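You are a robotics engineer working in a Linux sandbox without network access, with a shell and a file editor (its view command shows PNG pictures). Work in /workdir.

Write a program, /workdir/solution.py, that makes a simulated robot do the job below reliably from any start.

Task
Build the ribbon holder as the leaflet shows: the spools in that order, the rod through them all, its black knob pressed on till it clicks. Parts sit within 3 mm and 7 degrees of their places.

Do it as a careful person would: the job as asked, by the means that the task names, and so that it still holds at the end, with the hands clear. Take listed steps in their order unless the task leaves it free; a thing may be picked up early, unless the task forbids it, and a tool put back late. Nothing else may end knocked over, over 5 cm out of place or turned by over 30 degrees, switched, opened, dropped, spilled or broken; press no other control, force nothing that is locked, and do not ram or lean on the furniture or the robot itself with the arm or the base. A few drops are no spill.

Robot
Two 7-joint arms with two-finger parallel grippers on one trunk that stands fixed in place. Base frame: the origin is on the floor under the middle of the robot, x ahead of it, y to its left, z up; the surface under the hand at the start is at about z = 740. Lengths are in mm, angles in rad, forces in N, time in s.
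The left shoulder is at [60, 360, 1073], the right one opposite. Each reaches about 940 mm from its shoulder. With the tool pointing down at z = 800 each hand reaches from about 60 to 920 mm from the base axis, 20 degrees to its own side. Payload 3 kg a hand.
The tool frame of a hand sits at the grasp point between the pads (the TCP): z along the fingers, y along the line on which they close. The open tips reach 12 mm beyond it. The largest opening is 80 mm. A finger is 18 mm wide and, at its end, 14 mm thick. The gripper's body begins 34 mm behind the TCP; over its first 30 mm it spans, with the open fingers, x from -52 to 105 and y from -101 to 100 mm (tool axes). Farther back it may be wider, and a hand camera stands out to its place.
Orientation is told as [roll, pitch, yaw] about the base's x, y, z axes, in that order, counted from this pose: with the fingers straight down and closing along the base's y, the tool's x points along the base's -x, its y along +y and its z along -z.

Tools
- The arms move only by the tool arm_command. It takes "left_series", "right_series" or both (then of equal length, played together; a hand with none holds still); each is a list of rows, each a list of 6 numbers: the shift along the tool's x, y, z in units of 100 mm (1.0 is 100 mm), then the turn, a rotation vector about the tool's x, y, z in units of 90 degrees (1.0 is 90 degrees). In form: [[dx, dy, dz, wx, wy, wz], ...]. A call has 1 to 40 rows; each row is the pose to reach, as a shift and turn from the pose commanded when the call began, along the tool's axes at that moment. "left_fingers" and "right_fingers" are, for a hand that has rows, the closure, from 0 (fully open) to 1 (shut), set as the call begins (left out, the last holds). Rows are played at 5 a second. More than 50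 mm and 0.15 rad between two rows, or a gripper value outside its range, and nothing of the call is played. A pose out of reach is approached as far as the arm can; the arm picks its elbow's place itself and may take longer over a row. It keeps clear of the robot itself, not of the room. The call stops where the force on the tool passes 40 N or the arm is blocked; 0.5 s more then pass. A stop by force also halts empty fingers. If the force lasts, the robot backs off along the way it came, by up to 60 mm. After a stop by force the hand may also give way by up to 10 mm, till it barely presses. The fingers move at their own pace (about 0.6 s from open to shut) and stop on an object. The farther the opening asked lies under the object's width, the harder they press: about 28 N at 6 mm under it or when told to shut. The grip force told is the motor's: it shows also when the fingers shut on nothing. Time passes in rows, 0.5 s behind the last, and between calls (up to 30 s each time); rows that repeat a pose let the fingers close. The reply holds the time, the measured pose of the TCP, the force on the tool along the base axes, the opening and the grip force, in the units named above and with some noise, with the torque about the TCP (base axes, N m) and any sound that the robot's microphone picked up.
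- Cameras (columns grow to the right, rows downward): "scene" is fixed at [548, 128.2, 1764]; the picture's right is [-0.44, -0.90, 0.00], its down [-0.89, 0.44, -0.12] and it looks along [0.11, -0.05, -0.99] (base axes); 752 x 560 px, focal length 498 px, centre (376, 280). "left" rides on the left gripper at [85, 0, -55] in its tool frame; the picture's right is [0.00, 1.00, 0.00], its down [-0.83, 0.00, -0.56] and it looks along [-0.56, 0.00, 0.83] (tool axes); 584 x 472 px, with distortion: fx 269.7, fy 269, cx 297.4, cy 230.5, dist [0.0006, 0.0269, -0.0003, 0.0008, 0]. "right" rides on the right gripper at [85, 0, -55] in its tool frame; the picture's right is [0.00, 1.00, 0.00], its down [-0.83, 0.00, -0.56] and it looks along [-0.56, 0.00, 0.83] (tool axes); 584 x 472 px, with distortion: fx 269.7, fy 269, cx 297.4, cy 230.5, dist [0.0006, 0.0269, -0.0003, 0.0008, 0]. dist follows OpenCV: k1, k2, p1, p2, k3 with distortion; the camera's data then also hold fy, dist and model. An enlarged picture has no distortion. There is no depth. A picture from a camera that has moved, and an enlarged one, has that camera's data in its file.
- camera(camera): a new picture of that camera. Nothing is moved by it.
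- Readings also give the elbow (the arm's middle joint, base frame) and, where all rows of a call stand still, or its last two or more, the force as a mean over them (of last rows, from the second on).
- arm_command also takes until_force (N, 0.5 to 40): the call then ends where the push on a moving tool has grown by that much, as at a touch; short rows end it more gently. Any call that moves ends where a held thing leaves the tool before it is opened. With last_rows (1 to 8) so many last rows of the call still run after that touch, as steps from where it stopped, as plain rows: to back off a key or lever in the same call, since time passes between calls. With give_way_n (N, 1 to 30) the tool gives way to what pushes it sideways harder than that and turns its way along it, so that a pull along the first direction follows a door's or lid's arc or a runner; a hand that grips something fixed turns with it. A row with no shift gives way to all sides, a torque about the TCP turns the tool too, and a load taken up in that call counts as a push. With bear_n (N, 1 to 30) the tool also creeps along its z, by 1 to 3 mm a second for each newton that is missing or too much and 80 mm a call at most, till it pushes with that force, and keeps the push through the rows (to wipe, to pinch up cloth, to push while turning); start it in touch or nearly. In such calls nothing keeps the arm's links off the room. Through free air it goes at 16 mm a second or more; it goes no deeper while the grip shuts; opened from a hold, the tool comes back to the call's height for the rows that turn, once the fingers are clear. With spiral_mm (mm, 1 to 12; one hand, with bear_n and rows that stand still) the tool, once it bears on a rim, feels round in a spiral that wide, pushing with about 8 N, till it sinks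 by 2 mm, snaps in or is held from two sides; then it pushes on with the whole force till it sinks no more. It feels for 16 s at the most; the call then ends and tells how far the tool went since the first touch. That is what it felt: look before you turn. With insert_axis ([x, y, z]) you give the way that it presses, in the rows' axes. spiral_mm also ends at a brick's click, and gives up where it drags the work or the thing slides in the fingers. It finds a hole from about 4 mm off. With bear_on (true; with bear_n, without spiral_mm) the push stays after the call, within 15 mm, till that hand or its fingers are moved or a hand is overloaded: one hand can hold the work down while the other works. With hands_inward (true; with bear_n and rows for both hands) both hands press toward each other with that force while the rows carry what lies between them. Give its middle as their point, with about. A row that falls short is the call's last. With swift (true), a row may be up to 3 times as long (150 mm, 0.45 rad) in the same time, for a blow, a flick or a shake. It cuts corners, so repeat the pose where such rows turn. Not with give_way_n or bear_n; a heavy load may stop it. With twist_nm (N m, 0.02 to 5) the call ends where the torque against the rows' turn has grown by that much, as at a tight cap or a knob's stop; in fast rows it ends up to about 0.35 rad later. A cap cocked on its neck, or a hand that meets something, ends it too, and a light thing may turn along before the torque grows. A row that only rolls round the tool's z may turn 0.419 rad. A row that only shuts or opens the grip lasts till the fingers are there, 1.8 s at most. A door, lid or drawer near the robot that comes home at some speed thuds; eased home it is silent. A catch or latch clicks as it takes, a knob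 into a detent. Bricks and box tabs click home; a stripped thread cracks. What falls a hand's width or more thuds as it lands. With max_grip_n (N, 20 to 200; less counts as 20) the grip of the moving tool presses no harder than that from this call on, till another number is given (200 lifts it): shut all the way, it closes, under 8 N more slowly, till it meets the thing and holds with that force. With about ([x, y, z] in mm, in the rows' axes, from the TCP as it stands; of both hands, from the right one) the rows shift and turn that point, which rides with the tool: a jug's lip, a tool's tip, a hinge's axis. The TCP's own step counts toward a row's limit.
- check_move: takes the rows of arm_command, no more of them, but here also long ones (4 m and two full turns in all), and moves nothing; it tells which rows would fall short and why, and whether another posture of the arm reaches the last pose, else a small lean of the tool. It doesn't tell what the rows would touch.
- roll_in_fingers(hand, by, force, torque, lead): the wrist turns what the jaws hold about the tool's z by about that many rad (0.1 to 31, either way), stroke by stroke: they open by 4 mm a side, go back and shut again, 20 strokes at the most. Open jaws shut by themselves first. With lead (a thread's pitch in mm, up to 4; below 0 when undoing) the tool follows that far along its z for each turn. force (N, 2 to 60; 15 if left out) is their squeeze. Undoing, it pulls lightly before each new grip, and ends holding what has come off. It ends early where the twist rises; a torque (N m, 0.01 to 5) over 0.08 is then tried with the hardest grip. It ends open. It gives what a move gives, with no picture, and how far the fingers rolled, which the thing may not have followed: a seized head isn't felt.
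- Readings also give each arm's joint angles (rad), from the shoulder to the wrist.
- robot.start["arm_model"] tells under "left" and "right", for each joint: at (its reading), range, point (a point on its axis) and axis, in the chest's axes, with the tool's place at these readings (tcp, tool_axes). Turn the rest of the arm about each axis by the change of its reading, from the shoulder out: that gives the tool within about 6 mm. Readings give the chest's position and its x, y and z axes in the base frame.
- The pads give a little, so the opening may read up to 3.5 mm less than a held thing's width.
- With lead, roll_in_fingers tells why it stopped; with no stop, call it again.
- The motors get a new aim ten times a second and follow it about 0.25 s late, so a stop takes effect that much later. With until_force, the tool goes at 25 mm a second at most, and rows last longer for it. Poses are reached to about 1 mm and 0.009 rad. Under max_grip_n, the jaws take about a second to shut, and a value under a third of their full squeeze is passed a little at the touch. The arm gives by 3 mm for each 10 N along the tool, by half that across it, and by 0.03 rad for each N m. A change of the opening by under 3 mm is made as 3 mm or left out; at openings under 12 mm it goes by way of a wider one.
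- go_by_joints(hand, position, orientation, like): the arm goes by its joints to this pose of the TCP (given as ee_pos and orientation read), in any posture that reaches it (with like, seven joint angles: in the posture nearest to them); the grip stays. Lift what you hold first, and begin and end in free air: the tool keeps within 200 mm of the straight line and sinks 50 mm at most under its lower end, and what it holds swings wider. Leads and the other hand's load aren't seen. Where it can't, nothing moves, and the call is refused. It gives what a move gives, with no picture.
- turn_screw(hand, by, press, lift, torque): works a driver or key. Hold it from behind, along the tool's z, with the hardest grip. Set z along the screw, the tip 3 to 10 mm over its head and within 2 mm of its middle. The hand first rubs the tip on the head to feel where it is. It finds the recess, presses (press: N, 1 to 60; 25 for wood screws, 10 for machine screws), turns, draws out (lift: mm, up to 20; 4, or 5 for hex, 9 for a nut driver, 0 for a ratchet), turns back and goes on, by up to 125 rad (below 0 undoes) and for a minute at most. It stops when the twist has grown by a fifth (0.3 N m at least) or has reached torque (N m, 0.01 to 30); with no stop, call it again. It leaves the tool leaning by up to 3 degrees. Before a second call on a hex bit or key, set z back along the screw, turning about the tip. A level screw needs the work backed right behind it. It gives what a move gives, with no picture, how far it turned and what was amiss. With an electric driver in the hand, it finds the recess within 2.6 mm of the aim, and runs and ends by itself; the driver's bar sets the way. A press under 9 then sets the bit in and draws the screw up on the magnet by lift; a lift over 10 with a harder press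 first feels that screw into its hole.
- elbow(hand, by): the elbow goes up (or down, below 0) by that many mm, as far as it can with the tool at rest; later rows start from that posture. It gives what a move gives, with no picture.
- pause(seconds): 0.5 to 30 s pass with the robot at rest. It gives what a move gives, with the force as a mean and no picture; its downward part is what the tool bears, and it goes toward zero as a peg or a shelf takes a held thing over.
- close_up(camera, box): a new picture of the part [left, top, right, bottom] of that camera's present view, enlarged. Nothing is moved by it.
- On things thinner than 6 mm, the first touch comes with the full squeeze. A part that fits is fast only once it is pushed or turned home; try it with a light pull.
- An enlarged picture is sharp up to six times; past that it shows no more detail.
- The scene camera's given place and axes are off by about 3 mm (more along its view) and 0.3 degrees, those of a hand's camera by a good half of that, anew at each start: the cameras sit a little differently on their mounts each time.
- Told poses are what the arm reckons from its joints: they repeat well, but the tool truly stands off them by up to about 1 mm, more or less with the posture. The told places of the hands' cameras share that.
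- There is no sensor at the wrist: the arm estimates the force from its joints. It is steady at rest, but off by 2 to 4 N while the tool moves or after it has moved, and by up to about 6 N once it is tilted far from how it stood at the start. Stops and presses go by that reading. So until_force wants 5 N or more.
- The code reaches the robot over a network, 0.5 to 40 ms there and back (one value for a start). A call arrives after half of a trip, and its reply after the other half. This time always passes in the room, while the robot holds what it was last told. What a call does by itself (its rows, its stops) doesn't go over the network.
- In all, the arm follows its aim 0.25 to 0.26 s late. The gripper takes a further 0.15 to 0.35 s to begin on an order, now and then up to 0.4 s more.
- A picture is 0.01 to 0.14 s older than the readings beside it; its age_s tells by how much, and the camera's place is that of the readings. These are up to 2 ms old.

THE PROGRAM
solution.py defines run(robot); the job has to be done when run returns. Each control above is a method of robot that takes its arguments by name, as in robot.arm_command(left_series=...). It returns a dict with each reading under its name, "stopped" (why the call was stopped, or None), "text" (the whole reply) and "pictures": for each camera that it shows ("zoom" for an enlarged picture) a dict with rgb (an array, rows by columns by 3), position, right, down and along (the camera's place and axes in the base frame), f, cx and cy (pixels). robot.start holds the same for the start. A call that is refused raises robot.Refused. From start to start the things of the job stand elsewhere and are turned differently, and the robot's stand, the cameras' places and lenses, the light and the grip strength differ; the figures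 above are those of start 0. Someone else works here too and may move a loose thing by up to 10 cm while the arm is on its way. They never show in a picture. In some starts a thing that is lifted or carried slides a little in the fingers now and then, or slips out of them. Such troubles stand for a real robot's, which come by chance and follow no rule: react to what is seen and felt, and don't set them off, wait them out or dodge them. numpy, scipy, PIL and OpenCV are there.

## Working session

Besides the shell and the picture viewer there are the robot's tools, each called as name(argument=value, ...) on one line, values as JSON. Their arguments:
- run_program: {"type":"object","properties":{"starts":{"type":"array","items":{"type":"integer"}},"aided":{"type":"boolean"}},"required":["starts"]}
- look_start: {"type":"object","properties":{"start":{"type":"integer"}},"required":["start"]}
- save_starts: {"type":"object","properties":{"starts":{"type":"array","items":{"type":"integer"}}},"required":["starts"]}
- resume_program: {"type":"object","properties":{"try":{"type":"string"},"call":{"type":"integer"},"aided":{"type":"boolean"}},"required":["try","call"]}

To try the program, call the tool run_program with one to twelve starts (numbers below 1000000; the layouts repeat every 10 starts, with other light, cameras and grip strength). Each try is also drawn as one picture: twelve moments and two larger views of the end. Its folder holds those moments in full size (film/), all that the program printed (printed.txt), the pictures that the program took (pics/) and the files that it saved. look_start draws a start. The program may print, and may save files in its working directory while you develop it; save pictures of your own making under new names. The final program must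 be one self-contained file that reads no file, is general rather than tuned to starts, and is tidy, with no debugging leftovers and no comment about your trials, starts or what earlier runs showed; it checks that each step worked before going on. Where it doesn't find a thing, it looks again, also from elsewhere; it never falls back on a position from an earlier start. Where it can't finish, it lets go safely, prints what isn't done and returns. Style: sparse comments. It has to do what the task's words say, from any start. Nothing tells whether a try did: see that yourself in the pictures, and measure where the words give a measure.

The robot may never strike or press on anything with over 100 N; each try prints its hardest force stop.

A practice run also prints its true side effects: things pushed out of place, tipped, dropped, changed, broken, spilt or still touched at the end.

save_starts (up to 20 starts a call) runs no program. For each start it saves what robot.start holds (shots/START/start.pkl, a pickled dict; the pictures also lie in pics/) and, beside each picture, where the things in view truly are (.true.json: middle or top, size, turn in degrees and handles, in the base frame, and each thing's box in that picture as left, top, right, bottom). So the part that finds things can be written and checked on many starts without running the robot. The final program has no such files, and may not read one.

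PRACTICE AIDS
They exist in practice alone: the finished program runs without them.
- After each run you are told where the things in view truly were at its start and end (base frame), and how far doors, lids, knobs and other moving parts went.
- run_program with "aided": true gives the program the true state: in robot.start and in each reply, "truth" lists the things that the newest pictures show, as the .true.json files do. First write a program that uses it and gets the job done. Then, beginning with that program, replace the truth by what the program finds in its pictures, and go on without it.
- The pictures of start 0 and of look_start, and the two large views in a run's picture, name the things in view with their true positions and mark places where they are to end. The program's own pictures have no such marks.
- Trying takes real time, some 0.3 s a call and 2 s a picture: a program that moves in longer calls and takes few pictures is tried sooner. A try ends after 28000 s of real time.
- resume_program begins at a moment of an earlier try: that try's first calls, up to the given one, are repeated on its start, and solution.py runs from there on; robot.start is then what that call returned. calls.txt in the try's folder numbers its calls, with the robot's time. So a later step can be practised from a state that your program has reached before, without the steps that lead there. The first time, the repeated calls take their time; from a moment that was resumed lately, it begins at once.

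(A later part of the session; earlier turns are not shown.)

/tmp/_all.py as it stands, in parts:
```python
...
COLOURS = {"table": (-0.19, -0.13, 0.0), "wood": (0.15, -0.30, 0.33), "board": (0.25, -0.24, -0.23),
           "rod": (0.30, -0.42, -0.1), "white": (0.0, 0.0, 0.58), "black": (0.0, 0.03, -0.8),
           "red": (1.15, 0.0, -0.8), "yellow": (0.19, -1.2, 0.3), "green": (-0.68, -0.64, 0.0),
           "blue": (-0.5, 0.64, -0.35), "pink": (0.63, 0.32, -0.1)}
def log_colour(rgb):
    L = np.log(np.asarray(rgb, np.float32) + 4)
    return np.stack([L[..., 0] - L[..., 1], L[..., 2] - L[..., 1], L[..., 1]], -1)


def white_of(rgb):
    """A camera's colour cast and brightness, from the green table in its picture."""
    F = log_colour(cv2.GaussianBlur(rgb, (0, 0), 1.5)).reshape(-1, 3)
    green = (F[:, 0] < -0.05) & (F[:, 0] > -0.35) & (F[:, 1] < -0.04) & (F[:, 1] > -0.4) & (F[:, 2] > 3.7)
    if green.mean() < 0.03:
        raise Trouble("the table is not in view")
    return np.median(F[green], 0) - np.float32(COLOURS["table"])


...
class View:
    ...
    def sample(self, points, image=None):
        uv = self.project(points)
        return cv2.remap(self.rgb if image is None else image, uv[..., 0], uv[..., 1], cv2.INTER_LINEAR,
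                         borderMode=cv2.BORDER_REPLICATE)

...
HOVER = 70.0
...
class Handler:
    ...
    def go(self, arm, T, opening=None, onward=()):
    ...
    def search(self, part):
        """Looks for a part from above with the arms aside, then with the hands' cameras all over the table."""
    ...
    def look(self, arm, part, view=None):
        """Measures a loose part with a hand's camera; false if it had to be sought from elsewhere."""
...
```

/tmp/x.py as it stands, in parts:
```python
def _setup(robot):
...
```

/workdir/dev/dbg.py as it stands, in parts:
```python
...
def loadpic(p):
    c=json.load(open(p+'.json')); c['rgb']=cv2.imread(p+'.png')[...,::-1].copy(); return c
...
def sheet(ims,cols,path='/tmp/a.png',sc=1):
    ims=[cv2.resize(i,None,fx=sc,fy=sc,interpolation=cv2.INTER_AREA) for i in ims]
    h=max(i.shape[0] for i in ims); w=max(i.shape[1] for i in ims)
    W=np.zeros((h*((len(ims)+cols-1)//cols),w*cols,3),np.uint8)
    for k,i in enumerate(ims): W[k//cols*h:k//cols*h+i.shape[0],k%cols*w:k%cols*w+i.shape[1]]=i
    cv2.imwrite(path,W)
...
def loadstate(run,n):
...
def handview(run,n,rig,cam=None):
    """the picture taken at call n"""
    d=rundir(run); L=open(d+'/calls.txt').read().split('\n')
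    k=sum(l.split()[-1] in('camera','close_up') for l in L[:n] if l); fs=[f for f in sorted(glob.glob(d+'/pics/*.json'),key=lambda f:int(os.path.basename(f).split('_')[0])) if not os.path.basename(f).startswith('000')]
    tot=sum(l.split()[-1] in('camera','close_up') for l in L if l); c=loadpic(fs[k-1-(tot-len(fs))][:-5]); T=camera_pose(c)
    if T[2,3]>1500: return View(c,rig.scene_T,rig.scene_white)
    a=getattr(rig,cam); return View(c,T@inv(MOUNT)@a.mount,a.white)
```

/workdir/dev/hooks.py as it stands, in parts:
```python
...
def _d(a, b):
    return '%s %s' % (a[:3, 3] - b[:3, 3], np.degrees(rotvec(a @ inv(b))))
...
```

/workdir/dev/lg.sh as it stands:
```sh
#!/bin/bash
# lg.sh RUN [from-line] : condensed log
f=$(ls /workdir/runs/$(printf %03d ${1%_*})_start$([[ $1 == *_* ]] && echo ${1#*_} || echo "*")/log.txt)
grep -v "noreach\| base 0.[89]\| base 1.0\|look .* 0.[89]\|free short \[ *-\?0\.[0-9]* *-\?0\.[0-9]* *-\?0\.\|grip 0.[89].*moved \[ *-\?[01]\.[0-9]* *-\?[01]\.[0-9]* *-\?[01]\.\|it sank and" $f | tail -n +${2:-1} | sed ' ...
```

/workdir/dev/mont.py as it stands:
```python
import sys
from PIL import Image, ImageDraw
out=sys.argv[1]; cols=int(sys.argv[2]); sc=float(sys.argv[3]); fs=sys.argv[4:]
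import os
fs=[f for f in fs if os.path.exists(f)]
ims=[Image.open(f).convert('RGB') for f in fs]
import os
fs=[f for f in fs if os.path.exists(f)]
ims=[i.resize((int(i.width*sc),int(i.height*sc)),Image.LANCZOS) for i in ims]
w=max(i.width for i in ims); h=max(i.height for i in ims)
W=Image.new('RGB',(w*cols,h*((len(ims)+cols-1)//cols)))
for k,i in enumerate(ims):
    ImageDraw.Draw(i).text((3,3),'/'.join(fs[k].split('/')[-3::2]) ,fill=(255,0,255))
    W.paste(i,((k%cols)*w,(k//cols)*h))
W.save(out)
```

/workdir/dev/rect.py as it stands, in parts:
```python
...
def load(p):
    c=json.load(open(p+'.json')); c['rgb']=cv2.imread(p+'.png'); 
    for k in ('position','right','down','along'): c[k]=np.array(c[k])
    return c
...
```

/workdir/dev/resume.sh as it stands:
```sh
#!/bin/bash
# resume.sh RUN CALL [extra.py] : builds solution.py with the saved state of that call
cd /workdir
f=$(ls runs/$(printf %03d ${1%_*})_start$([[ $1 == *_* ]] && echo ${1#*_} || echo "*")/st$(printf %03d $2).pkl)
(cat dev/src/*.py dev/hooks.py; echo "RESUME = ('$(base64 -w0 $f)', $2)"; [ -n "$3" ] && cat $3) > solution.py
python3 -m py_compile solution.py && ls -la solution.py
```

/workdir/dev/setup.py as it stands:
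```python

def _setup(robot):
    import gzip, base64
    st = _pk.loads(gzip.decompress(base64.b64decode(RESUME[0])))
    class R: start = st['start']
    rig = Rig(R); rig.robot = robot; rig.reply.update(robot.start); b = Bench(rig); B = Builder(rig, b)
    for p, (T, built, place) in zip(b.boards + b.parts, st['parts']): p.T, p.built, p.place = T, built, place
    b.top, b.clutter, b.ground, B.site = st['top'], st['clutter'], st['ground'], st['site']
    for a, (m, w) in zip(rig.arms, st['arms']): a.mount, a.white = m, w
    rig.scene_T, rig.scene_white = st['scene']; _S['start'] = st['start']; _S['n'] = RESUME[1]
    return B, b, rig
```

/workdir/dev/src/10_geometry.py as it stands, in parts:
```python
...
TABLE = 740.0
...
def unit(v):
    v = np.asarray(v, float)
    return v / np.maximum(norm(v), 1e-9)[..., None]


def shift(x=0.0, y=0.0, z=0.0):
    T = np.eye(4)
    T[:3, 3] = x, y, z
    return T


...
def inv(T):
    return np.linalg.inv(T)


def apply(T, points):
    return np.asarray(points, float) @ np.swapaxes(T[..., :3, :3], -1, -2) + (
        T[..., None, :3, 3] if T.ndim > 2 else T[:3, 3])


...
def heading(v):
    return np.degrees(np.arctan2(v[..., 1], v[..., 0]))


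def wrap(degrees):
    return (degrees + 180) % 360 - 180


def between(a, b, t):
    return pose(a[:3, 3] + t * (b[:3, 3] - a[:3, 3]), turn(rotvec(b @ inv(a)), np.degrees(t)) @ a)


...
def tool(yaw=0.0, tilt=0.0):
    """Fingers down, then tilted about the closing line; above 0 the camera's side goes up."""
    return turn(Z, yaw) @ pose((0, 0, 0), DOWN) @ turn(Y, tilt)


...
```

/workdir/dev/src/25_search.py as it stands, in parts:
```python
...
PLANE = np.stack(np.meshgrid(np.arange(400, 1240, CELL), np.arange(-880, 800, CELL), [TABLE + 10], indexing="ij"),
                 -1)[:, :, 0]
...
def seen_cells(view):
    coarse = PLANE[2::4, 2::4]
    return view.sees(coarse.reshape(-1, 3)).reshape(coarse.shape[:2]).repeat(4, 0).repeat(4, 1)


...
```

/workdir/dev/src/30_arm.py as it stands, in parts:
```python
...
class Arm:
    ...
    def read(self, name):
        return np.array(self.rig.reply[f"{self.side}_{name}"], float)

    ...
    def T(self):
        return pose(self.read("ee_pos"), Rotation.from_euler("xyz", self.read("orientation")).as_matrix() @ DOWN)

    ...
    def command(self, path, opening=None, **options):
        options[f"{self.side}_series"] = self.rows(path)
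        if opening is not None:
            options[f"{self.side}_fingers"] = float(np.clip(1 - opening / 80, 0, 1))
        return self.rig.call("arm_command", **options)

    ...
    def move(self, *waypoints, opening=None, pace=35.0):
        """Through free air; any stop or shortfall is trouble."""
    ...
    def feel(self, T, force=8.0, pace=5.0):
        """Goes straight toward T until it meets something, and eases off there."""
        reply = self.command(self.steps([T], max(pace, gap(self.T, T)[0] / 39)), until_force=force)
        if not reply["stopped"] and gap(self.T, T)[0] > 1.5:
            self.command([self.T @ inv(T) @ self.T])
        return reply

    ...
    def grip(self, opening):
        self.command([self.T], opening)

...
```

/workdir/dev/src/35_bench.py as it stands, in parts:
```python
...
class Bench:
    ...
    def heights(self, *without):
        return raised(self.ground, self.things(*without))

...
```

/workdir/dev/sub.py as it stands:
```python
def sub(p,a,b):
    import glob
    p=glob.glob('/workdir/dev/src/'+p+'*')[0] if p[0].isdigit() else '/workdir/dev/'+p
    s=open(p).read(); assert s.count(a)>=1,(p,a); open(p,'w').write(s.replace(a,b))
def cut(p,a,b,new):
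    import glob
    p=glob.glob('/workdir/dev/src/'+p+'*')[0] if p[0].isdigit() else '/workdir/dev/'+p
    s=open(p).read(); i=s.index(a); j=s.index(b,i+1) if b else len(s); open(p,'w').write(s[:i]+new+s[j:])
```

resume_program(try="028_start109", call=39)

```text
start 109: the program ran to its end; ended at 95 s after 32 calls; force stops 0; side effects: none; picture: runs/029_start109/film.png
truly, at the start (base frame, mm): ribbon holder base middle [743.0, -144.0, 751.0], turned 136.0 degrees; satin ribbon spool middle [795.0, 48.0, 771.0], turned 38.0 degrees; satin ribbon spool middle [705.0, 131.0, 771.0], turned 38.0 degrees; satin ribbon spool middle [795.0, 158.0, 771.0], turned 38.0 degrees; satin ribbon spool middle [705.0, 75.0, 771.0], turned 38.0 degrees; satin ribbon spool middle [795.0, 103.0, 771.0], turned 38.0 degrees; end panel middle [917.0, -213.0, 746.0], turned 88.0 degrees; end panel middle [764.0, -325.0, 754.0], turned -175.0 degrees; spool rod middle [751.0, -470.0, 764.0], turned -90.0 degrees; top rail middle [707.0, -408.0, 754.0], turned -1.0 degrees; rod knob middle [668.0, -325.0, 758.0], turned 76.0 degrees; holder parts board middle [750.0, -395.0, 752.0], turned -90.0 degrees
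truly, at the end (base frame, mm): ribbon holder base middle [630.0, -120.0, 751.0], turned -90.0 degrees; satin ribbon spool middle [795.0, 48.0, 771.0], turned 38.0 degrees; satin ribbon spool middle [705.0, 131.0, 771.0], turned 38.0 degrees; satin ribbon spool middle [795.0, 158.0, 771.0], turned 38.0 degrees; satin ribbon spool middle [705.0, 75.0, 771.0], turned 38.0 degrees; satin ribbon spool middle [795.0, 103.0, 771.0], turned 38.0 degrees; end panel middle [809.0, -178.0, 746.0], turned 95.0 degrees; end panel middle [764.0, -325.0, 754.0], turned -175.0 degrees; spool rod middle [751.0, -470.0, 764.0], turned -90.0 degrees; top rail middle [707.0, -408.0, 754.0], turned -1.0 degrees; holder parts board middle [750.0, -395.0, 752.0], turned -90.0 degrees; leaflet middle [1101.0, -136.0, 873.0], turned -97.0 degrees; reel board middle [750.0, 103.0, 747.0], turned -90.0 degrees
cost [1.5 3.4]
axis None tool [ 1.3 -6.4 -0.2] [-0.1 -0.4 34.7] F [-4.9  2.9 11. ]
part [-3.6 -3.5 -0.3] [ 4.6 -7.1  5.6]
cost [1.3 1.9]
axis None tool [-22.5   3.1  -0.3] [-0.  -0.4 29.9] F [ 1.7 -0.1  6.4]
part [-24.2   9.7  -0.1] [-6.2  5.9 21.1]
cost [1.9 0.8]
plain None tool [-25.7  17.2   0. ] [  0.2   0.1 -29.6] F [ 2.2 -2.3  2.7]
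part [-22.7  10.7  -0.2] [ -0.   -0.  -19.3]
cost [1.5 1.7]
axis None tool [-58.5  19.7  -0.1] [ 0.1 -0.4 -0.1] F [ 0.9 -3.9  7.2]
part [-59.7  19.8  -0.1] [ 0.   0.  -0.2]
```

save_starts(starts=[101,102,103,104,105,106,107,108,109,110,111,112,113,114,115,116,117,118,119,120])

```text
shots/101: start.pkl, pics/000_scene.true.json, pics/000_right.true.json, pics/000_left.true.json
shots/102: start.pkl, pics/000_scene.true.json, pics/000_right.true.json, pics/000_left.true.json
shots/103: start.pkl, pics/000_scene.true.json, pics/000_right.true.json, pics/000_left.true.json
shots/104: start.pkl, pics/000_scene.true.json, pics/000_right.true.json, pics/000_left.true.json
shots/105: start.pkl, pics/000_scene.true.json, pics/000_right.true.json, pics/000_left.true.json
shots/106: start.pkl, pics/000_scene.true.json, pics/000_right.true.json, pics/000_left.true.json
shots/107: start.pkl, pics/000_scene.true.json, pics/000_right.true.json, pics/000_left.true.json
shots/108: start.pkl, pics/000_scene.true.json, pics/000_right.true.json, pics/000_left.true.json
shots/109: start.pkl, pics/000_scene.true.json, pics/000_right.true.json, pics/000_left.true.json
shots/110: start.pkl, pics/000_scene.true.json, pics/000_right.true.json, pics/000_left.true.json
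shots/111: start.pkl, pics/000_scene.true.json, pics/000_right.true.json, pics/000_left.true.json
shots/112: start.pkl, pics/000_scene.true.json, pics/000_right.true.json, pics/000_left.true.json
shots/113: start.pkl, pics/000_scene.true.json, pics/000_right.true.json, pics/000_left.true.json
shots/114: start.pkl, pics/000_scene.true.json, pics/000_right.true.json, pics/000_left.true.json
shots/115: start.pkl, pics/000_scene.true.json, pics/000_right.true.json, pics/000_left.true.json
shots/116: start.pkl, pics/000_scene.true.json, pics/000_right.true.json, pics/000_left.true.json
shots/117: start.pkl, pics/000_scene.true.json, pics/000_right.true.json, pics/000_left.true.json
shots/118: start.pkl, pics/000_scene.true.json, pics/000_right.true.json, pics/000_left.true.json
shots/119: start.pkl, pics/000_scene.true.json, pics/000_right.true.json, pics/000_left.true.json
shots/120: start.pkl, pics/000_scene.true.json, pics/000_right.true.json, pics/000_left.true.json
```

```bash
cd /workdir && cat dev/setup.py > /tmp/x.py && cat >> /tmp/x.py <<'E'
def run(robot):
    B, b, rig = _setup(robot)
    part = b.panels[0]
    arm = rig.right
    for k, (opening, force, yaw, d) in enumerate(((34, 8, 35, (0, 0)), (34, 12, -35, (0, 0)), (20, 12, 35, (0, 0)), (20, 12, 40, (-20, 0)), (10, 12, -40, (-20, 0)))):
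        middle = apply(part.T, (-7, 0, 0))
        away = unit((middle - arm.shoulder) * (X + Y))
        start = shift(*middle[:2], TABLE + 12) @ tool(heading(away) + 180 - yaw / 2, 35) @ shift(-9, 0, -12)
        end = shift(*middle[:2] + d, TABLE + 12) @ tool(heading(away) + 180 + yaw / 2, 35) @ shift(-9, 0, -12)
        B.go(arm, shift(z=30) @ start, opening, [[start, end]])
        arm.feel(shift(z=-12) @ start, 6)
        T0, P0 = arm.T, part.T
        path = [between(arm.T, end @ inv(start) @ arm.T, (i + 1) / 8) for i in range(8)]
        r = arm.command([arm.T] * 3 + path, bear_n=force, insert_axis=(-Z @ arm.T[:3, :3]).tolist())
        print(opening, force, r['stopped'], 'tool', _d(arm.T, T0), 'F', arm.read('wrist_force'), 'rel', wrap(heading(start[:3,1]) - heading(P0[:3,0])))
        arm.move(shift(z=HOVER) @ arm.T); arm.grip(60)
        part.T = end @ inv(start) @ part.T
        B.look(arm, part)
        print('part', part.T[:3,3] - P0[:3,3], wrap(heading(part.T[:3,0]) - heading(P0[:3,0])), part.T[2,:3]*57)
E
dev/resume.sh 28_109 39 /tmp/x.py
python3 - <<'E'
exec(open('dev/dbg.py').read())
out=[]
for n in list(range(20))+list(range(101,121)):
    row=[]
    for cam in ('scene','left','right'):
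        rgb=loadpic(f'/workdir/shots/{n}/pics/000_{cam}')['rgb']
        F=log_colour(cv2.GaussianBlur(rgb,(0,0),1.5)).reshape(-1,3)
        g=(F[:,0]+F[:,1]<-0.12)&(np.abs(F[:,0]-F[:,1])<0.6)&(F[:,2]>3.7)
        H,a,b=np.histogram2d(F[g,0],F[g,1],40,[[-.6,.2],[-.6,.2]])
        i,j=np.unravel_index(ndimage.gaussian_filter(H,1).argmax(),H.shape)
        near=g&(np.hypot(F[:,0]-a[i]-.01,F[:,1]-b[j]-.01)<0.08)
        w=np.median(F[near],0)
        try: old=white_of(rgb)+np.float32(COLOURS['table'])
        except Trouble: old=np.zeros(3)
        out.append((*w,near.mean(),*(w-old),n))
out=np.array(out); print(out.min(0),out.max(0)); print(out[np.abs(out[:,4:6]).max(1)>0.012])
E
```

```text
-rw-r--r-- 1 agent agent 2841957 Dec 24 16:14 solution.py
[-0.22 -0.32  4.47  0.05 -0.02 -0.3  -0.58  0.  ] [  0.16  -0.1    5.21   0.43   0.35   0.     4.78 120.  ]
[[ -0.02  -0.3    4.78   0.34  -0.02  -0.3    4.78 102.  ]
 [  0.16  -0.32   4.68   0.15   0.35  -0.17  -0.58 111.  ]]
```

resume_program(try="028_start109", call=39)

```text
start 109: the program ran to its end; ended at 103 s after 40 calls; force stops 0; side effects: none; picture: runs/031_start109/film.png
truly, at the start (base frame, mm): ribbon holder base middle [743.0, -144.0, 751.0], turned 136.0 degrees; satin ribbon spool middle [795.0, 48.0, 771.0], turned 38.0 degrees; satin ribbon spool middle [705.0, 131.0, 771.0], turned 38.0 degrees; satin ribbon spool middle [795.0, 158.0, 771.0], turned 38.0 degrees; satin ribbon spool middle [705.0, 75.0, 771.0], turned 38.0 degrees; satin ribbon spool middle [795.0, 103.0, 771.0], turned 38.0 degrees; end panel middle [917.0, -213.0, 746.0], turned 88.0 degrees; end panel middle [764.0, -325.0, 754.0], turned -175.0 degrees; spool rod middle [751.0, -470.0,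 764.0], turned -90.0 degrees; top rail middle [707.0, -408.0, 754.0], turned -1.0 degrees; rod knob middle [668.0, -325.0, 758.0], turned 76.0 degrees; holder parts board middle [750.0, -395.0, 752.0], turned -90.0 degrees
truly, at the end (base frame, mm): ribbon holder base middle [630.0, -120.0, 751.0], turned -90.0 degrees; satin ribbon spool middle [795.0, 48.0, 771.0], turned 38.0 degrees; satin ribbon spool middle [705.0, 131.0, 771.0], turned 38.0 degrees; satin ribbon spool middle [795.0, 158.0, 771.0], turned 38.0 degrees; satin ribbon spool middle [705.0, 75.0, 771.0], turned 38.0 degrees; satin ribbon spool middle [795.0, 103.0, 771.0], turned 38.0 degrees; end panel middle [875.0, -215.0, 746.0], turned 98.0 degrees; end panel middle [764.0, -325.0, 754.0], turned -175.0 degrees; spool rod middle [751.0, -470.0, 764.0], turned -90.0 degrees; top rail middle [707.0, -408.0, 754.0], turned -1.0 degrees; holder parts board middle [750.0, -395.0, 752.0], turned -90.0 degrees; leaflet middle [1101.0, -136.0, 873.0], turned -97.0 degrees; reel board middle [750.0, 103.0, 747.0], turned -90.0 degrees
34 8 None tool [ 2.9 -7.8 -0.1] [ 0.1 -0.4 34.7] F [-2.1  3.   9.7] rel 174.1419474347478
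part [-6.9 -1.7 -0.3] 10.778767764612098 [-0.  0. 57.]
34 12 None tool [0.6 8.5 0. ] [  0.1  -0.7 -35. ] F [ 0.  -5.7 11.2] rel -161.685519601714
part [0.4 2.5 0.1] -8.81518103657757 [-0.  0. 57.]
20 12 None tool [ 1.7 -6.2 -0.4] [ 0.  -0.9 34.9] F [-2.   4.9 13.1] rel 172.29367891209512
part [-0.  -1.4 -0.3] 2.4213503985213265 [-0.  0. 57.]
20 12 None tool [-16.1  -9.1  -0.3] [-0.1 -0.4 39.6] F [-2.5  2.1 12.9] rel 167.27732472900504
part [-22.6  -2.4  -0.1] 32.846999240904296 [-0.  0. 57.]
10 12 None tool [-20.4   9.   -0.2] [  0.3  -0.4 -40. ] F [ 1.9 -4.9 12.4] rel 174.5536033347234
part [-15.    3.2   0.4] -27.011617294940493 [-0.  0. 57.]
```

```bash
cd /workdir && awk '$1>=293 && $1<=345' runs/028_start103/log.txt | sed 's/  */ /g' | cut -c1-130 | uniq -f1 -c | head -40; echo; grep -B12 -A12 "STOP" runs/028_start109/log.txt | sed 's/  */ /g' | cut -c1-130 | grep -v noreach; awk '$1>=38 && $1<=52' runs/028_start106/log.txt | sed 's/  */ /g' | cut -c1-130
```

```text
      1 293 find knob [ 643.8 -293.3 750. ] [ 0. -0. 1.]
      1 293 look knob 0.81 [ 645.7 -289.3 750.9] moved [-0. -0.1 -0.1] [ 0. -0. 0.2]
      1 293 restage knob 
      1 294 noreach right 18 row 3: joint 3, 7 at its end 
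      1 295 noreach right 4 row 3: joint 3, 7 at its end 
      1 296 noreach right 19 row 4: joint 3, 7 at its end 
      1 297 noreach right 5 row 4: joint 3, 7 at its end 
      1 298 noreach right 19 row 3: joint 1, 3 at its end 
      1 299 noreach right 5 row 3: joint 1, 3 at its end 
      1 300 noreach right 27 row 17: joint 2, 5 at its end 
      1 302 noreach right 28 row 17: joint 5 at its end 
      1 303 noreach right 28 row 16: joint 7 at its end 
      1 304 noreach right 10 row 3: joint 3, 7 at its end 
      1 305 noreach right 4 row 3: joint 3, 7 at its end 
      1 306 noreach right 11 row 4: joint 3, 7 at its end 
      1 307 noreach right 5 row 4: joint 3, 7 at its end 
      1 308 noreach right 11 row 3: joint 1, 3 at its end 
      1 309 noreach right 5 row 3: joint 1, 3 at its end 
      1 310 noreach right 19 row 16: joint 3, 7 at its end 
      1 312 noreach right 20 row 16: joint 7 at its end 
      1 314 noreach right 10 row 3: joint 3, 7 at its end 
      1 315 noreach right 4 row 3: joint 3, 7 at its end 
      1 316 noreach right 11 row 4: joint 3, 7 at its end 
      1 317 noreach right 5 row 4: joint 3, 7 at its end 
      1 318 noreach right 11 row 3: joint 1, 3 at its end 
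      1 319 noreach right 5 row 3: joint 1, 3 at its end 
      1 320 noreach right 19 row 16: joint 3, 7 at its end 
      1 322 noreach right 20 row 16: joint 7 at its end 
      1 326 look knob 0.90 [ 643.2 -294.6 754.9] moved [-0.6 -1.3 4.9] [ 1. 5.5 -0. ]
      1 328 feel right free short [-0. -0.6 -0.8] F [0.8 0.1 0.4]
      1 330 picked knob right c5.1 [ 640.8 -294.5 763.9] y179.8 t28.7 -> [616.5 -50. 762.2] y149.8 t36.3 w21.0
      2 331 noreach right 3 row 2: joint 5, 6 at its end 
      1 333 TROUBLE in restage the right arm stopped on its way: out of reach
      1 333 == recover wall 763
      1 340 noreach right 8 row 1: joint 7 at its end 
      2 341 noreach right 9 row 1: joint 7 at its end 
      1 343 noreach right 10 row 1: joint 7 at its end 
      1 344 noreach right 8 row 1: joint 7 at its end 
      1 345 noreach right 9 row 1: joint 7 at its end 

 69 look panel 0.89 [ 898.6 -207.1 745.8] moved [ 0. 0. -0.2] [-0. 0.1 -0. ]
 72 feel right hit short [ 0.3 -0.5 10.8] F [-2.2 -0.9 -0.2]
 76 look panel 0.92 [ 781.7 -172.6 744.9] moved [ 0. 0. -1.1] [-0. 0. 0.]
 80 look panel 0.91 [ 781.9 -172.7 744.8] moved [-0. -0. -1.2] [-0. 0. -0.]
 82 feel right free short [-0.3 -0.3 0.2] F [-1.1 -0.7 -1.1]
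 84 picked first panel right c5.5 [ 779.9 -157.3 757. ] y97.3 t36.1 -> [ 629.7 -216.2 811.1] y90.1 t-53.9 w47.0
 87 grip 0.95 [ 630.4 -203.5 836. ] moved [-0. -0.2 -0. ] [-0.8 -0.1 -0. ]
 87 base 0.88 [ 630.1 -119.6 751.1] moved [0.4 0.9 0.1] [0.1 0. 0. ]
 89 feel right free short [0.6 0.1 0.3] F [-1.5 -1.2 2.2]
 90 grip 0.84 [ 630.8 -203.1 816.2] moved [ 0. -0. -0.] [-0.1 -0.1 0. ]
 90 base 0.97 [ 630. -119.6 750.9] moved [-0.1 0. -0.1] [0.1 0. 0.1]
 94 feel right hit short [ 0.4 0.5 19. ] F [-1. -0.5 2.8]
 95 STOP stopped in row 5 (right hand): it sank and bears again, or is held from two sides; the com
 95 worm [ -0.8 -2.6 -11.9] [ 0.4 -0.1 -0.4] F [-1.5 -0.2 3.2]
 96 grip 0.86 [ 629.9 -205.4 796.1] moved [-0. -0.5 -0. ] [-1.3 0. 0. ]
 99 base 0.97 [ 630. -121.1 750.8] moved [-0. -1.5 -0.2] [ 0. -0. -0.2]
 99 check panel 0.91 [ 629.9 -204.7 796. ] moved [ 0. -0.1 0.2] [ 0.2 -0. -0.3]
 99 == lower second panel wall 298
 99 restage second panel 
103 look panel 0.84 [ 764.7 -325.4 754. ] moved [ 0. 0. -0.2] [ 0. -0. -0.]
105 feel right free short [ 0.4 -0. 0.2] F [-2.1 -0.4 -0.9]
107 picked second panel right c0.2 [ 751.2 -326.6 762.2] y5.3 t0.3 -> [ 753.2 -134.3 754.2] y-60.0 t0.3 w47.0
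110 grip 0.92 [ 760.2 -147.3 775.5] moved [ 0.5 -0.9 -1.1] [-0.1 0. -0. ]
112 feel right hit short [ 0. -0.1 2.8] F [-1.5 -0.7 0.5]
115 look panel 0.94 [ 759.3 -145.1 745.4] moved [-0. 0. -0.6] [-0. -0. -0.]
--
306 grip 0.91 [618.3 228.1 779.8] moved [0.1 0.1 0.2] [ 0.4 -0.2 0. ]
309 feel right free short [0.2 0.7 3.4] F [-3. -1.8 5.6]
312 look knob 0.92 [618.1 227.9 749.4] moved [-0. 0. -0.6] [ 0. -0. 0.]
318 look knob 0.92 [617.9 227.4 750. ] moved [ 0. -0. -0.] [-0. -0. 0.]
320 feel left free short [ 0.1 -0.6 -0.4] F [ 0.7 -3.7 -0.8]
322 picked knob left c2.7 [620.3 227.4 757.6] y0.2 t48.2 -> [630.3 -15.6 780.7] y-90.1 t-42.0 w20.8
327 feel right free short [ 0.3 -0.2 -0.1] F [-1.7 -2.6 0.8]
328 grip 0.76 [630. -5.4 809.2] moved [ 0.1 1.3 -5.4] [-0.9 0. 0. ]
328 base 0.82 [ 630.3 -120.7 751.1] moved [0.1 3. 0.1] [-0.1 -0. 0.1]
330 feel left hit short [-0.2 0.2 11.8] F [0.2 1.2 0.3]
332 grip 0.73 [630.5 0. 777.7] moved [-0.1 -0.7 3. ] [ 1.4 -0. 0. ]
332 base 0.63 [ 630.1 -120.9 751.3] moved [-0.2 -0.2 0.3] [ 0. -0. 0.]
333 STOP stopped in row 3 (left hand): the force on the tool passed its limit at 40 N (the readings
333 TROUBLE in press_knob the left arm stopped on its way: stopped in row 3 (left hand): the force on the tool passed its limit at
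333 == recover wall 859
338 grip 0.85 [609.5 57. 781.5] moved [-0.7 -2.4 0.1] [-0.3 0.1 -0. ]
340 feel left hit short [ 0.1 -0.2 8.9] F [ 1.2 -0.4 1.1]
343 look knob 0.92 [606.8 52.7 750.1] moved [-0. -0. -0.] [-0. -0. 0.1]
352 base 0.74 [ 630.9 -119.7 752.6] moved [0.8 1.1 1.6] [-0. -0. -0.2]
352 == press_knob wall 893
357 find knob False False
357 look knob 0.00 [ 660. -112. 751.] moved [0. 0. 0.] [0. 0. 0.]
359 feel left free short [0.6 0. 0.4] F [-1.5 -1.8 -2. ]
361 picked knob left c3.1 [607.8 56.3 757.1] y-89.4 t-28.5 -> [631.1 -11.3 780.9] y89.7 t62.1 w21.1
367 feel right hit short [-0.8 -2.8 -0.6] F [-1.6 1. 0.6]
 38 look panel 0.91 [ 620.7 -663.6 744.1] moved [ 0. 0. -1.9] [-0. 0. -0.]
 42 look base 0.89 [817. -93.2 750.3] moved [-0.1 0. -0.8] [-0. -0.1 -0.1]
 44 feel right free short [-0.2 0.2 -0.2] F [ 0.6 0.3 -0.5]
 45 STOP stopped in row 1 (right hand): the force on the tool passed its limit at 40 N (the reading
 46 picked base right c1.2 [816.7 -93.8 764.5] y71.5 t-15.9 -> [689.4 -70.2 765.2] y20.0 t-16.0 w37.4
 49 grip 0.33 [696. -68.6 784. ] moved [2.3 0.4 2.1] [ 0.7 -1.4 -0. ]
 51 feel right hit short [-0.3 0.3 15.8] F [ 1.6 0.4 -0.8]
```

```bash
cd /workdir && dev/lg.sh 28_108 | grep -v "find .* spool\|check" | awk '/blue spool/{f=1} f' | head -42; python3 - <<'E'
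exec(open('dev/dbg.py').read())
out=[]
for n in list(range(20))+list(range(101,121)):
    for cam in ('scene','left','right'):
        rgb=loadpic(f'/workdir/shots/{n}/pics/000_{cam}')['rgb']
        F=log_colour(cv2.GaussianBlur(rgb,(0,0),1.5)).reshape(-1,3)
        s=F[:,0]+F[:,1]
        g=(s<-0.22)&(s>-0.5)&(np.abs(F[:,0]-F[:,1])<0.45)&(F[:,2]>3.7)
        w=np.median(F[g],0)
        try: old=white_of(rgb)+np.float32(COLOURS['table'])
        except Trouble: old=w
        out.append((*w,w[0]+w[1],w[0]-w[1],g.mean(),*(w-old),n))
out=np.array(out); print(out.min(0),out.max(0),sep='\n')
E
```

```text
166 == lower blue spool wall 375
174 picked blue spool left c2.6 [706. 123.1 774.7] y-90.2 t17.9 -> [628.6 -96.5 782.6] y90.1 t17.7 w49.2
176 STOP stopped in row 5 (left hand): the held thing left the tool; the commanded pose is now the 
176 TROUBLE in lower the left arm stopped on its way: stopped in row 5 (left hand): the held thing left the tool; the command
176 == recover wall 388
181 search blue spool
183 == lower blue spool wall 403
183 restage blue spool 
190 feel right free short [ 0.1 0.3 -1.2] F [ 0.2 -0.1 0.1]
192 picked blue spool right c2.3 [707.2 144.4 770.9] y179.7 t60.0 -> [ 764.6 -152.6 769.7] y120.4 t-29.9 w49.2
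197 feel right hit short [ 0.5 -1. 3.8] F [-0.6 -1.5 0.1]
208 picked blue spool right c1.0 [ 761. -146.4 769.8] y119.4 t9.5 -> [628.9 -98.8 783.4] y90.1 t9.9 w49.2
218 feel right free short [-0.1 0.3 4.6] F [-1.6 -2.3 10.5]
221 == lower pink spool wall 498
231 picked pink spool left c2.3 [796.2 154.8 776.1] y89.7 t17.8 -> [ 627.9 -125.8 782.8] y89.9 t18.1 w49.2
233 STOP stopped in row 7 (left hand): the held thing left the tool; the commanded pose is now the 
233 SOUND heard: thud
233 TROUBLE in lower the left arm stopped on its way: stopped in row 7 (left hand): the held thing left the tool; the command
233 == recover wall 526
238 search pink spool
240 == lower pink spool wall 547
248 picked pink spool left c2.6 [749.7 86.5 784.8] y99.0 t17.2 -> [ 629. -127.8 782.8] y90.2 t17.8 w49.2
258 feel left free short [0.5 0.2 4.8] F [-3.6 2.1 8.2]
261 == thread_rod wall 609
271 picked rod right c5.4 [ 653.6 -423.3 774.4] y-0.3 t-21.5 -> [ 627.9 -169.4 788.4] y89.6 t-21.8 w20.7
288 == press_knob wall 683
288 restage knob 
288 drag knob
292 find knob [ 696.7 -496.5 749.6] [ 0.2 -0.1 1. ]
292 look knob 0.63 [ 694.6 -496. 748.1] moved [-3.4 2. -2.9] [ 0.1 12.6 -12.8]
295 feel right hit short [-0. 0.1 7.3] F [ 2. -1. -0.7]
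300 find knob [ 697.6 -496.2 750. ] [-0. -0. 1.]
300 look knob 0.69 [ 696.4 -496.2 738.9] moved [ -1.6 1.8 -12.1] [-2.6 4.6 2.5]
300 restage knob 
313 picked knob right c0.7 [ 700.1 -498.6 755.2] y-59.9 t-8.5 -> [608.8 126.3 757.4] y-15.0 t-12.0 w21.1
319 feel right free short [-0.6 0.4 2.3] F [-0.6 -1.4 4.4]
323 find knob [606.8 127.1 749.6] [-0. -0. 1.]
323 look knob 0.75 [612.5 126.2 746.8] moved [ 6.5 -1.8 -4.2] [ 2.1 -1.3 15. ]
333 picked knob left c3.1 [606.6 126.9 756.5] y-89.9 t-28.0 -> [627.7 37.2 778.7] y90.2 t61.9 w21.5
342 feel left hit short [ 0.3 0.3 10.8] F [-0.4 -0.5 2. ]
344 grip 0.75 [627.8 52.8 777.1] moved [-0.1 -0.1 0. ] [-0.3 0. -0. ]
348 feel left hit short [0.1 5.5 0.5] F [-0.5 1.6 -0.5]
[-0.22 -0.3   4.45 -0.4  -0.1   0.05 -0.   -0.   -0.03  0.  ]
[ -0.02  -0.1    5.26  -0.28   0.28   0.45   0.     0.     0.   120.  ]
```

```bash
cd /workdir && python3 - <<'E'
exec(open('dev/sub.py').read())
sub('20','''    green = (F[:, 0] < -0.05) & (F[:, 0] > -0.35) & (F[:, 1] < -0.04) & (F[:, 1] > -0.4) & (F[:, 2] > 3.7)
    if green.mean() < 0.03:''','''    green = (np.abs(F[:, 0] + F[:, 1] + 0.36) < 0.15) & (np.abs(F[:, 0] - F[:, 1]) < 0.5) & (F[:, 2] > 3.7)
    if green.mean() < 0.01:''')
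exec(open('dev/dbg.py').read())
ims=[]
for s in (101,103,105,106,107,108):
    B,b,rig=loadstate(f'28_{s}',22); v=handview(f'28_{s}',3,rig)
    im=np.clip(v.sample(PLANE)[...,::-1]*1.3,0,255).astype(np.uint8)
    im[~seen_cells(v)]//=3
    for m,c in ((b.top,(0,255,0)),(b.clutter>TABLE,(0,0,255)),(b.heights()>b.clutter,(255,0,0))):
        cv2.drawContours(im,cv2.findContours(m.astype(np.uint8),cv2.RETR_LIST,cv2.CHAIN_APPROX_NONE)[0],-1,c,1)
    ims.append(im[::-1,::-1].copy())
sheet(ims,2)
E
```

```text
(no output)
```

View /tmp/a.png

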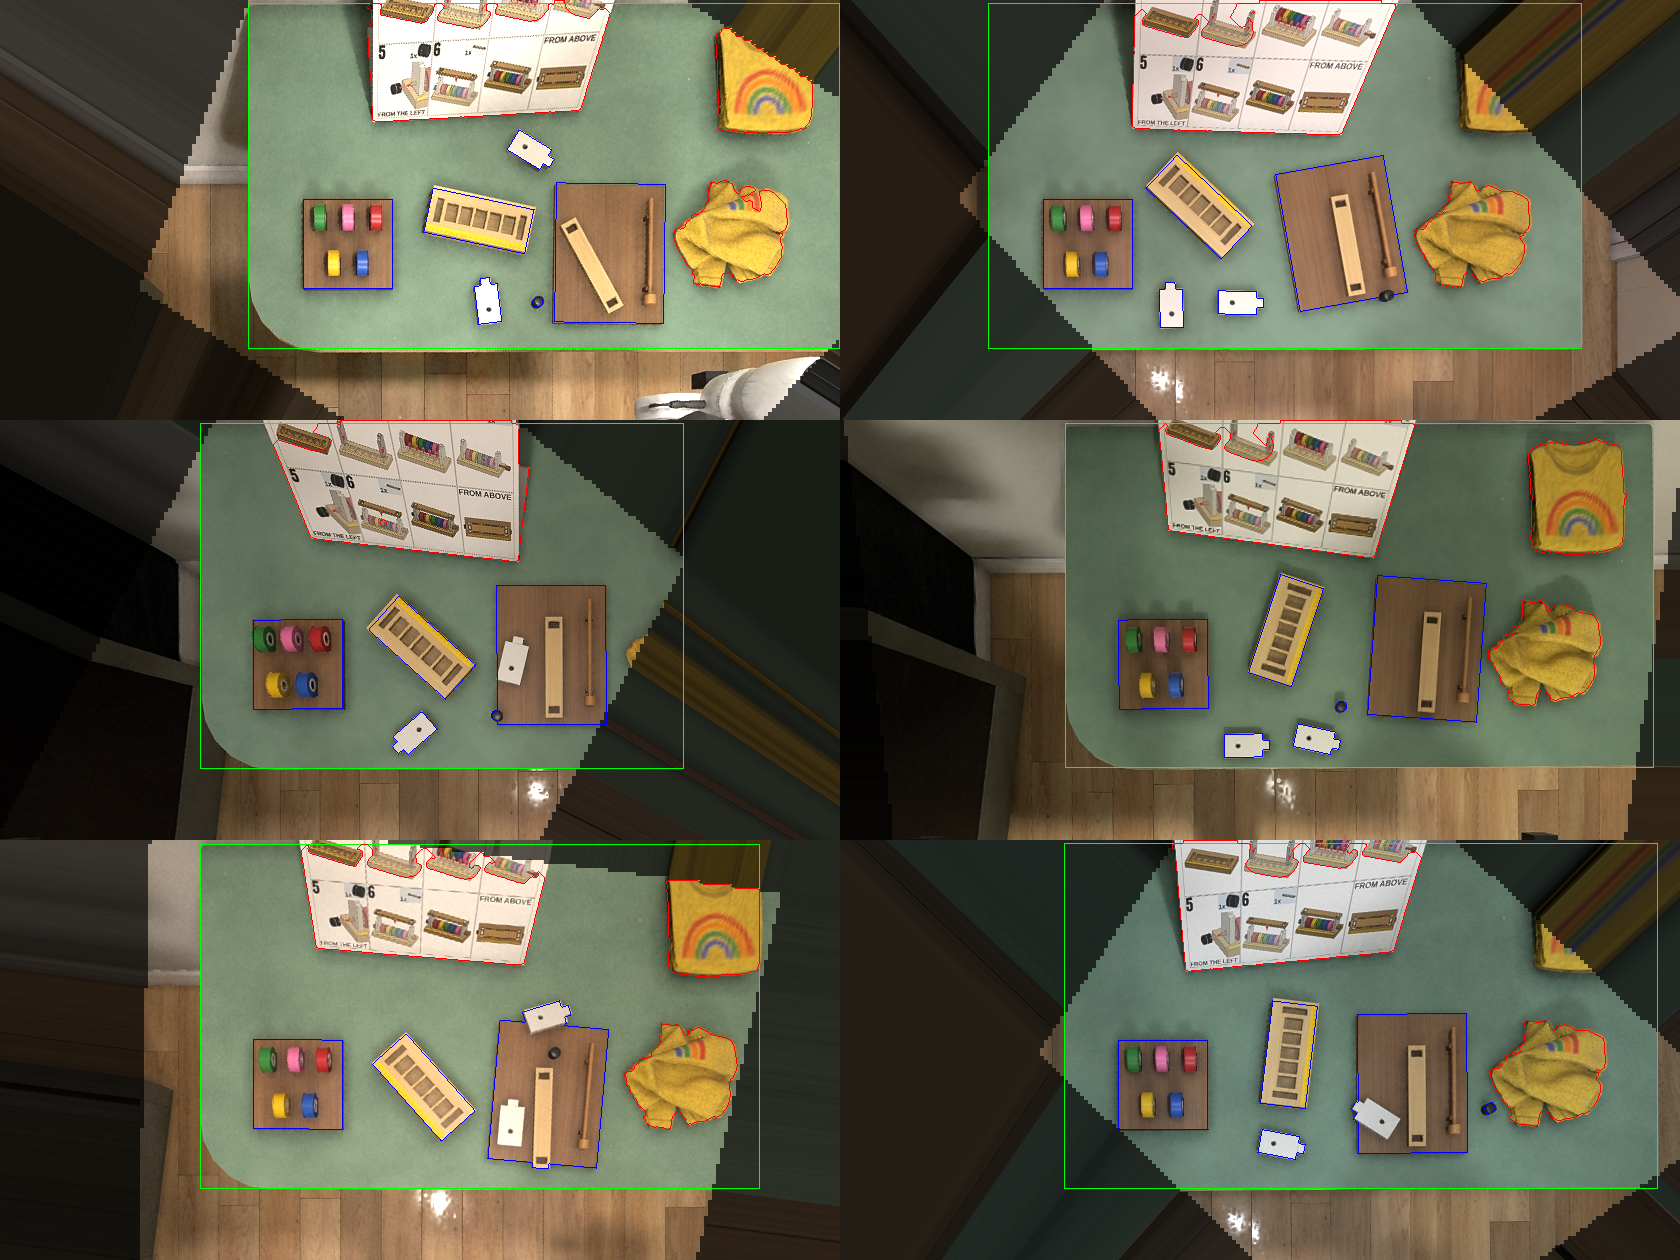

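```bash
cd /workdir && python3 - <<'E'
import glob,json,re,cv2,numpy as np
fs=[]
for run in ('028_start103','028_start101'):
    L=[l for l in open(f'runs/{run}/log.txt') if re.search(r'find knob \[',l)]
    calls=open(f'runs/{run}/calls.txt').read().split('\n')
    pics=[f for f in sorted(glob.glob(f'runs/{run}/pics/*.json'),key=lambda f:int(f.split('/')[-1].split('_')[0])) if not f.split('/')[-1].startswith('000')]
    tot=sum(l.split()[-1] in('camera','close_up') for l in calls if l)
    for l in L:
        n=int(l.split()[0]); k=sum(c.split()[-1] in('camera','close_up') for c in calls[:n] if c)-1-(tot-len(pics))
        if k<0: continue
        c=json.load(open(pics[k]))
        if c['position'][2]<1500: fs.append(pics[k][:-5]+'.png'); print(run,n,l.strip()[:80],pics[k][-20:])
import subprocess; subprocess.run(['python3','dev/mont.py','/tmp/a.png','4','0.7']+fs[:12])
E
```

```text
028_start103 263 263   find knob [ 648.3 -295.3  754.7] [-0. -0.  1.] 3/pics/298_zoom.json
028_start103 293 293    find knob [ 643.8 -293.3  750. ] [ 0. -0.  1.] 3/pics/329_zoom.json
028_start103 534 534    find knob [722.4 -20.7 794.7] [-1. -0.  0.] 3/pics/582_zoom.json
028_start103 566 566     find knob [718.7 283.6 769.7] [0.9 0.  0.4] 3/pics/615_zoom.json
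028_start103 578 578    find knob [591.7 365.5 750.1] [-0.  0.  1.] 3/pics/627_zoom.json
028_start103 619 619   find knob [656.8 275.6 750.1] [0. 0. 1.] 3/pics/669_zoom.json
028_start103 639 639    find knob [645.2 274.2 751. ] [-0.4  0.9 -0. ] 3/pics/690_zoom.json
028_start101 401 401   find knob [609.6 117.4 750.9] [-0.3  1.   0. ] 1/pics/445_zoom.json
```

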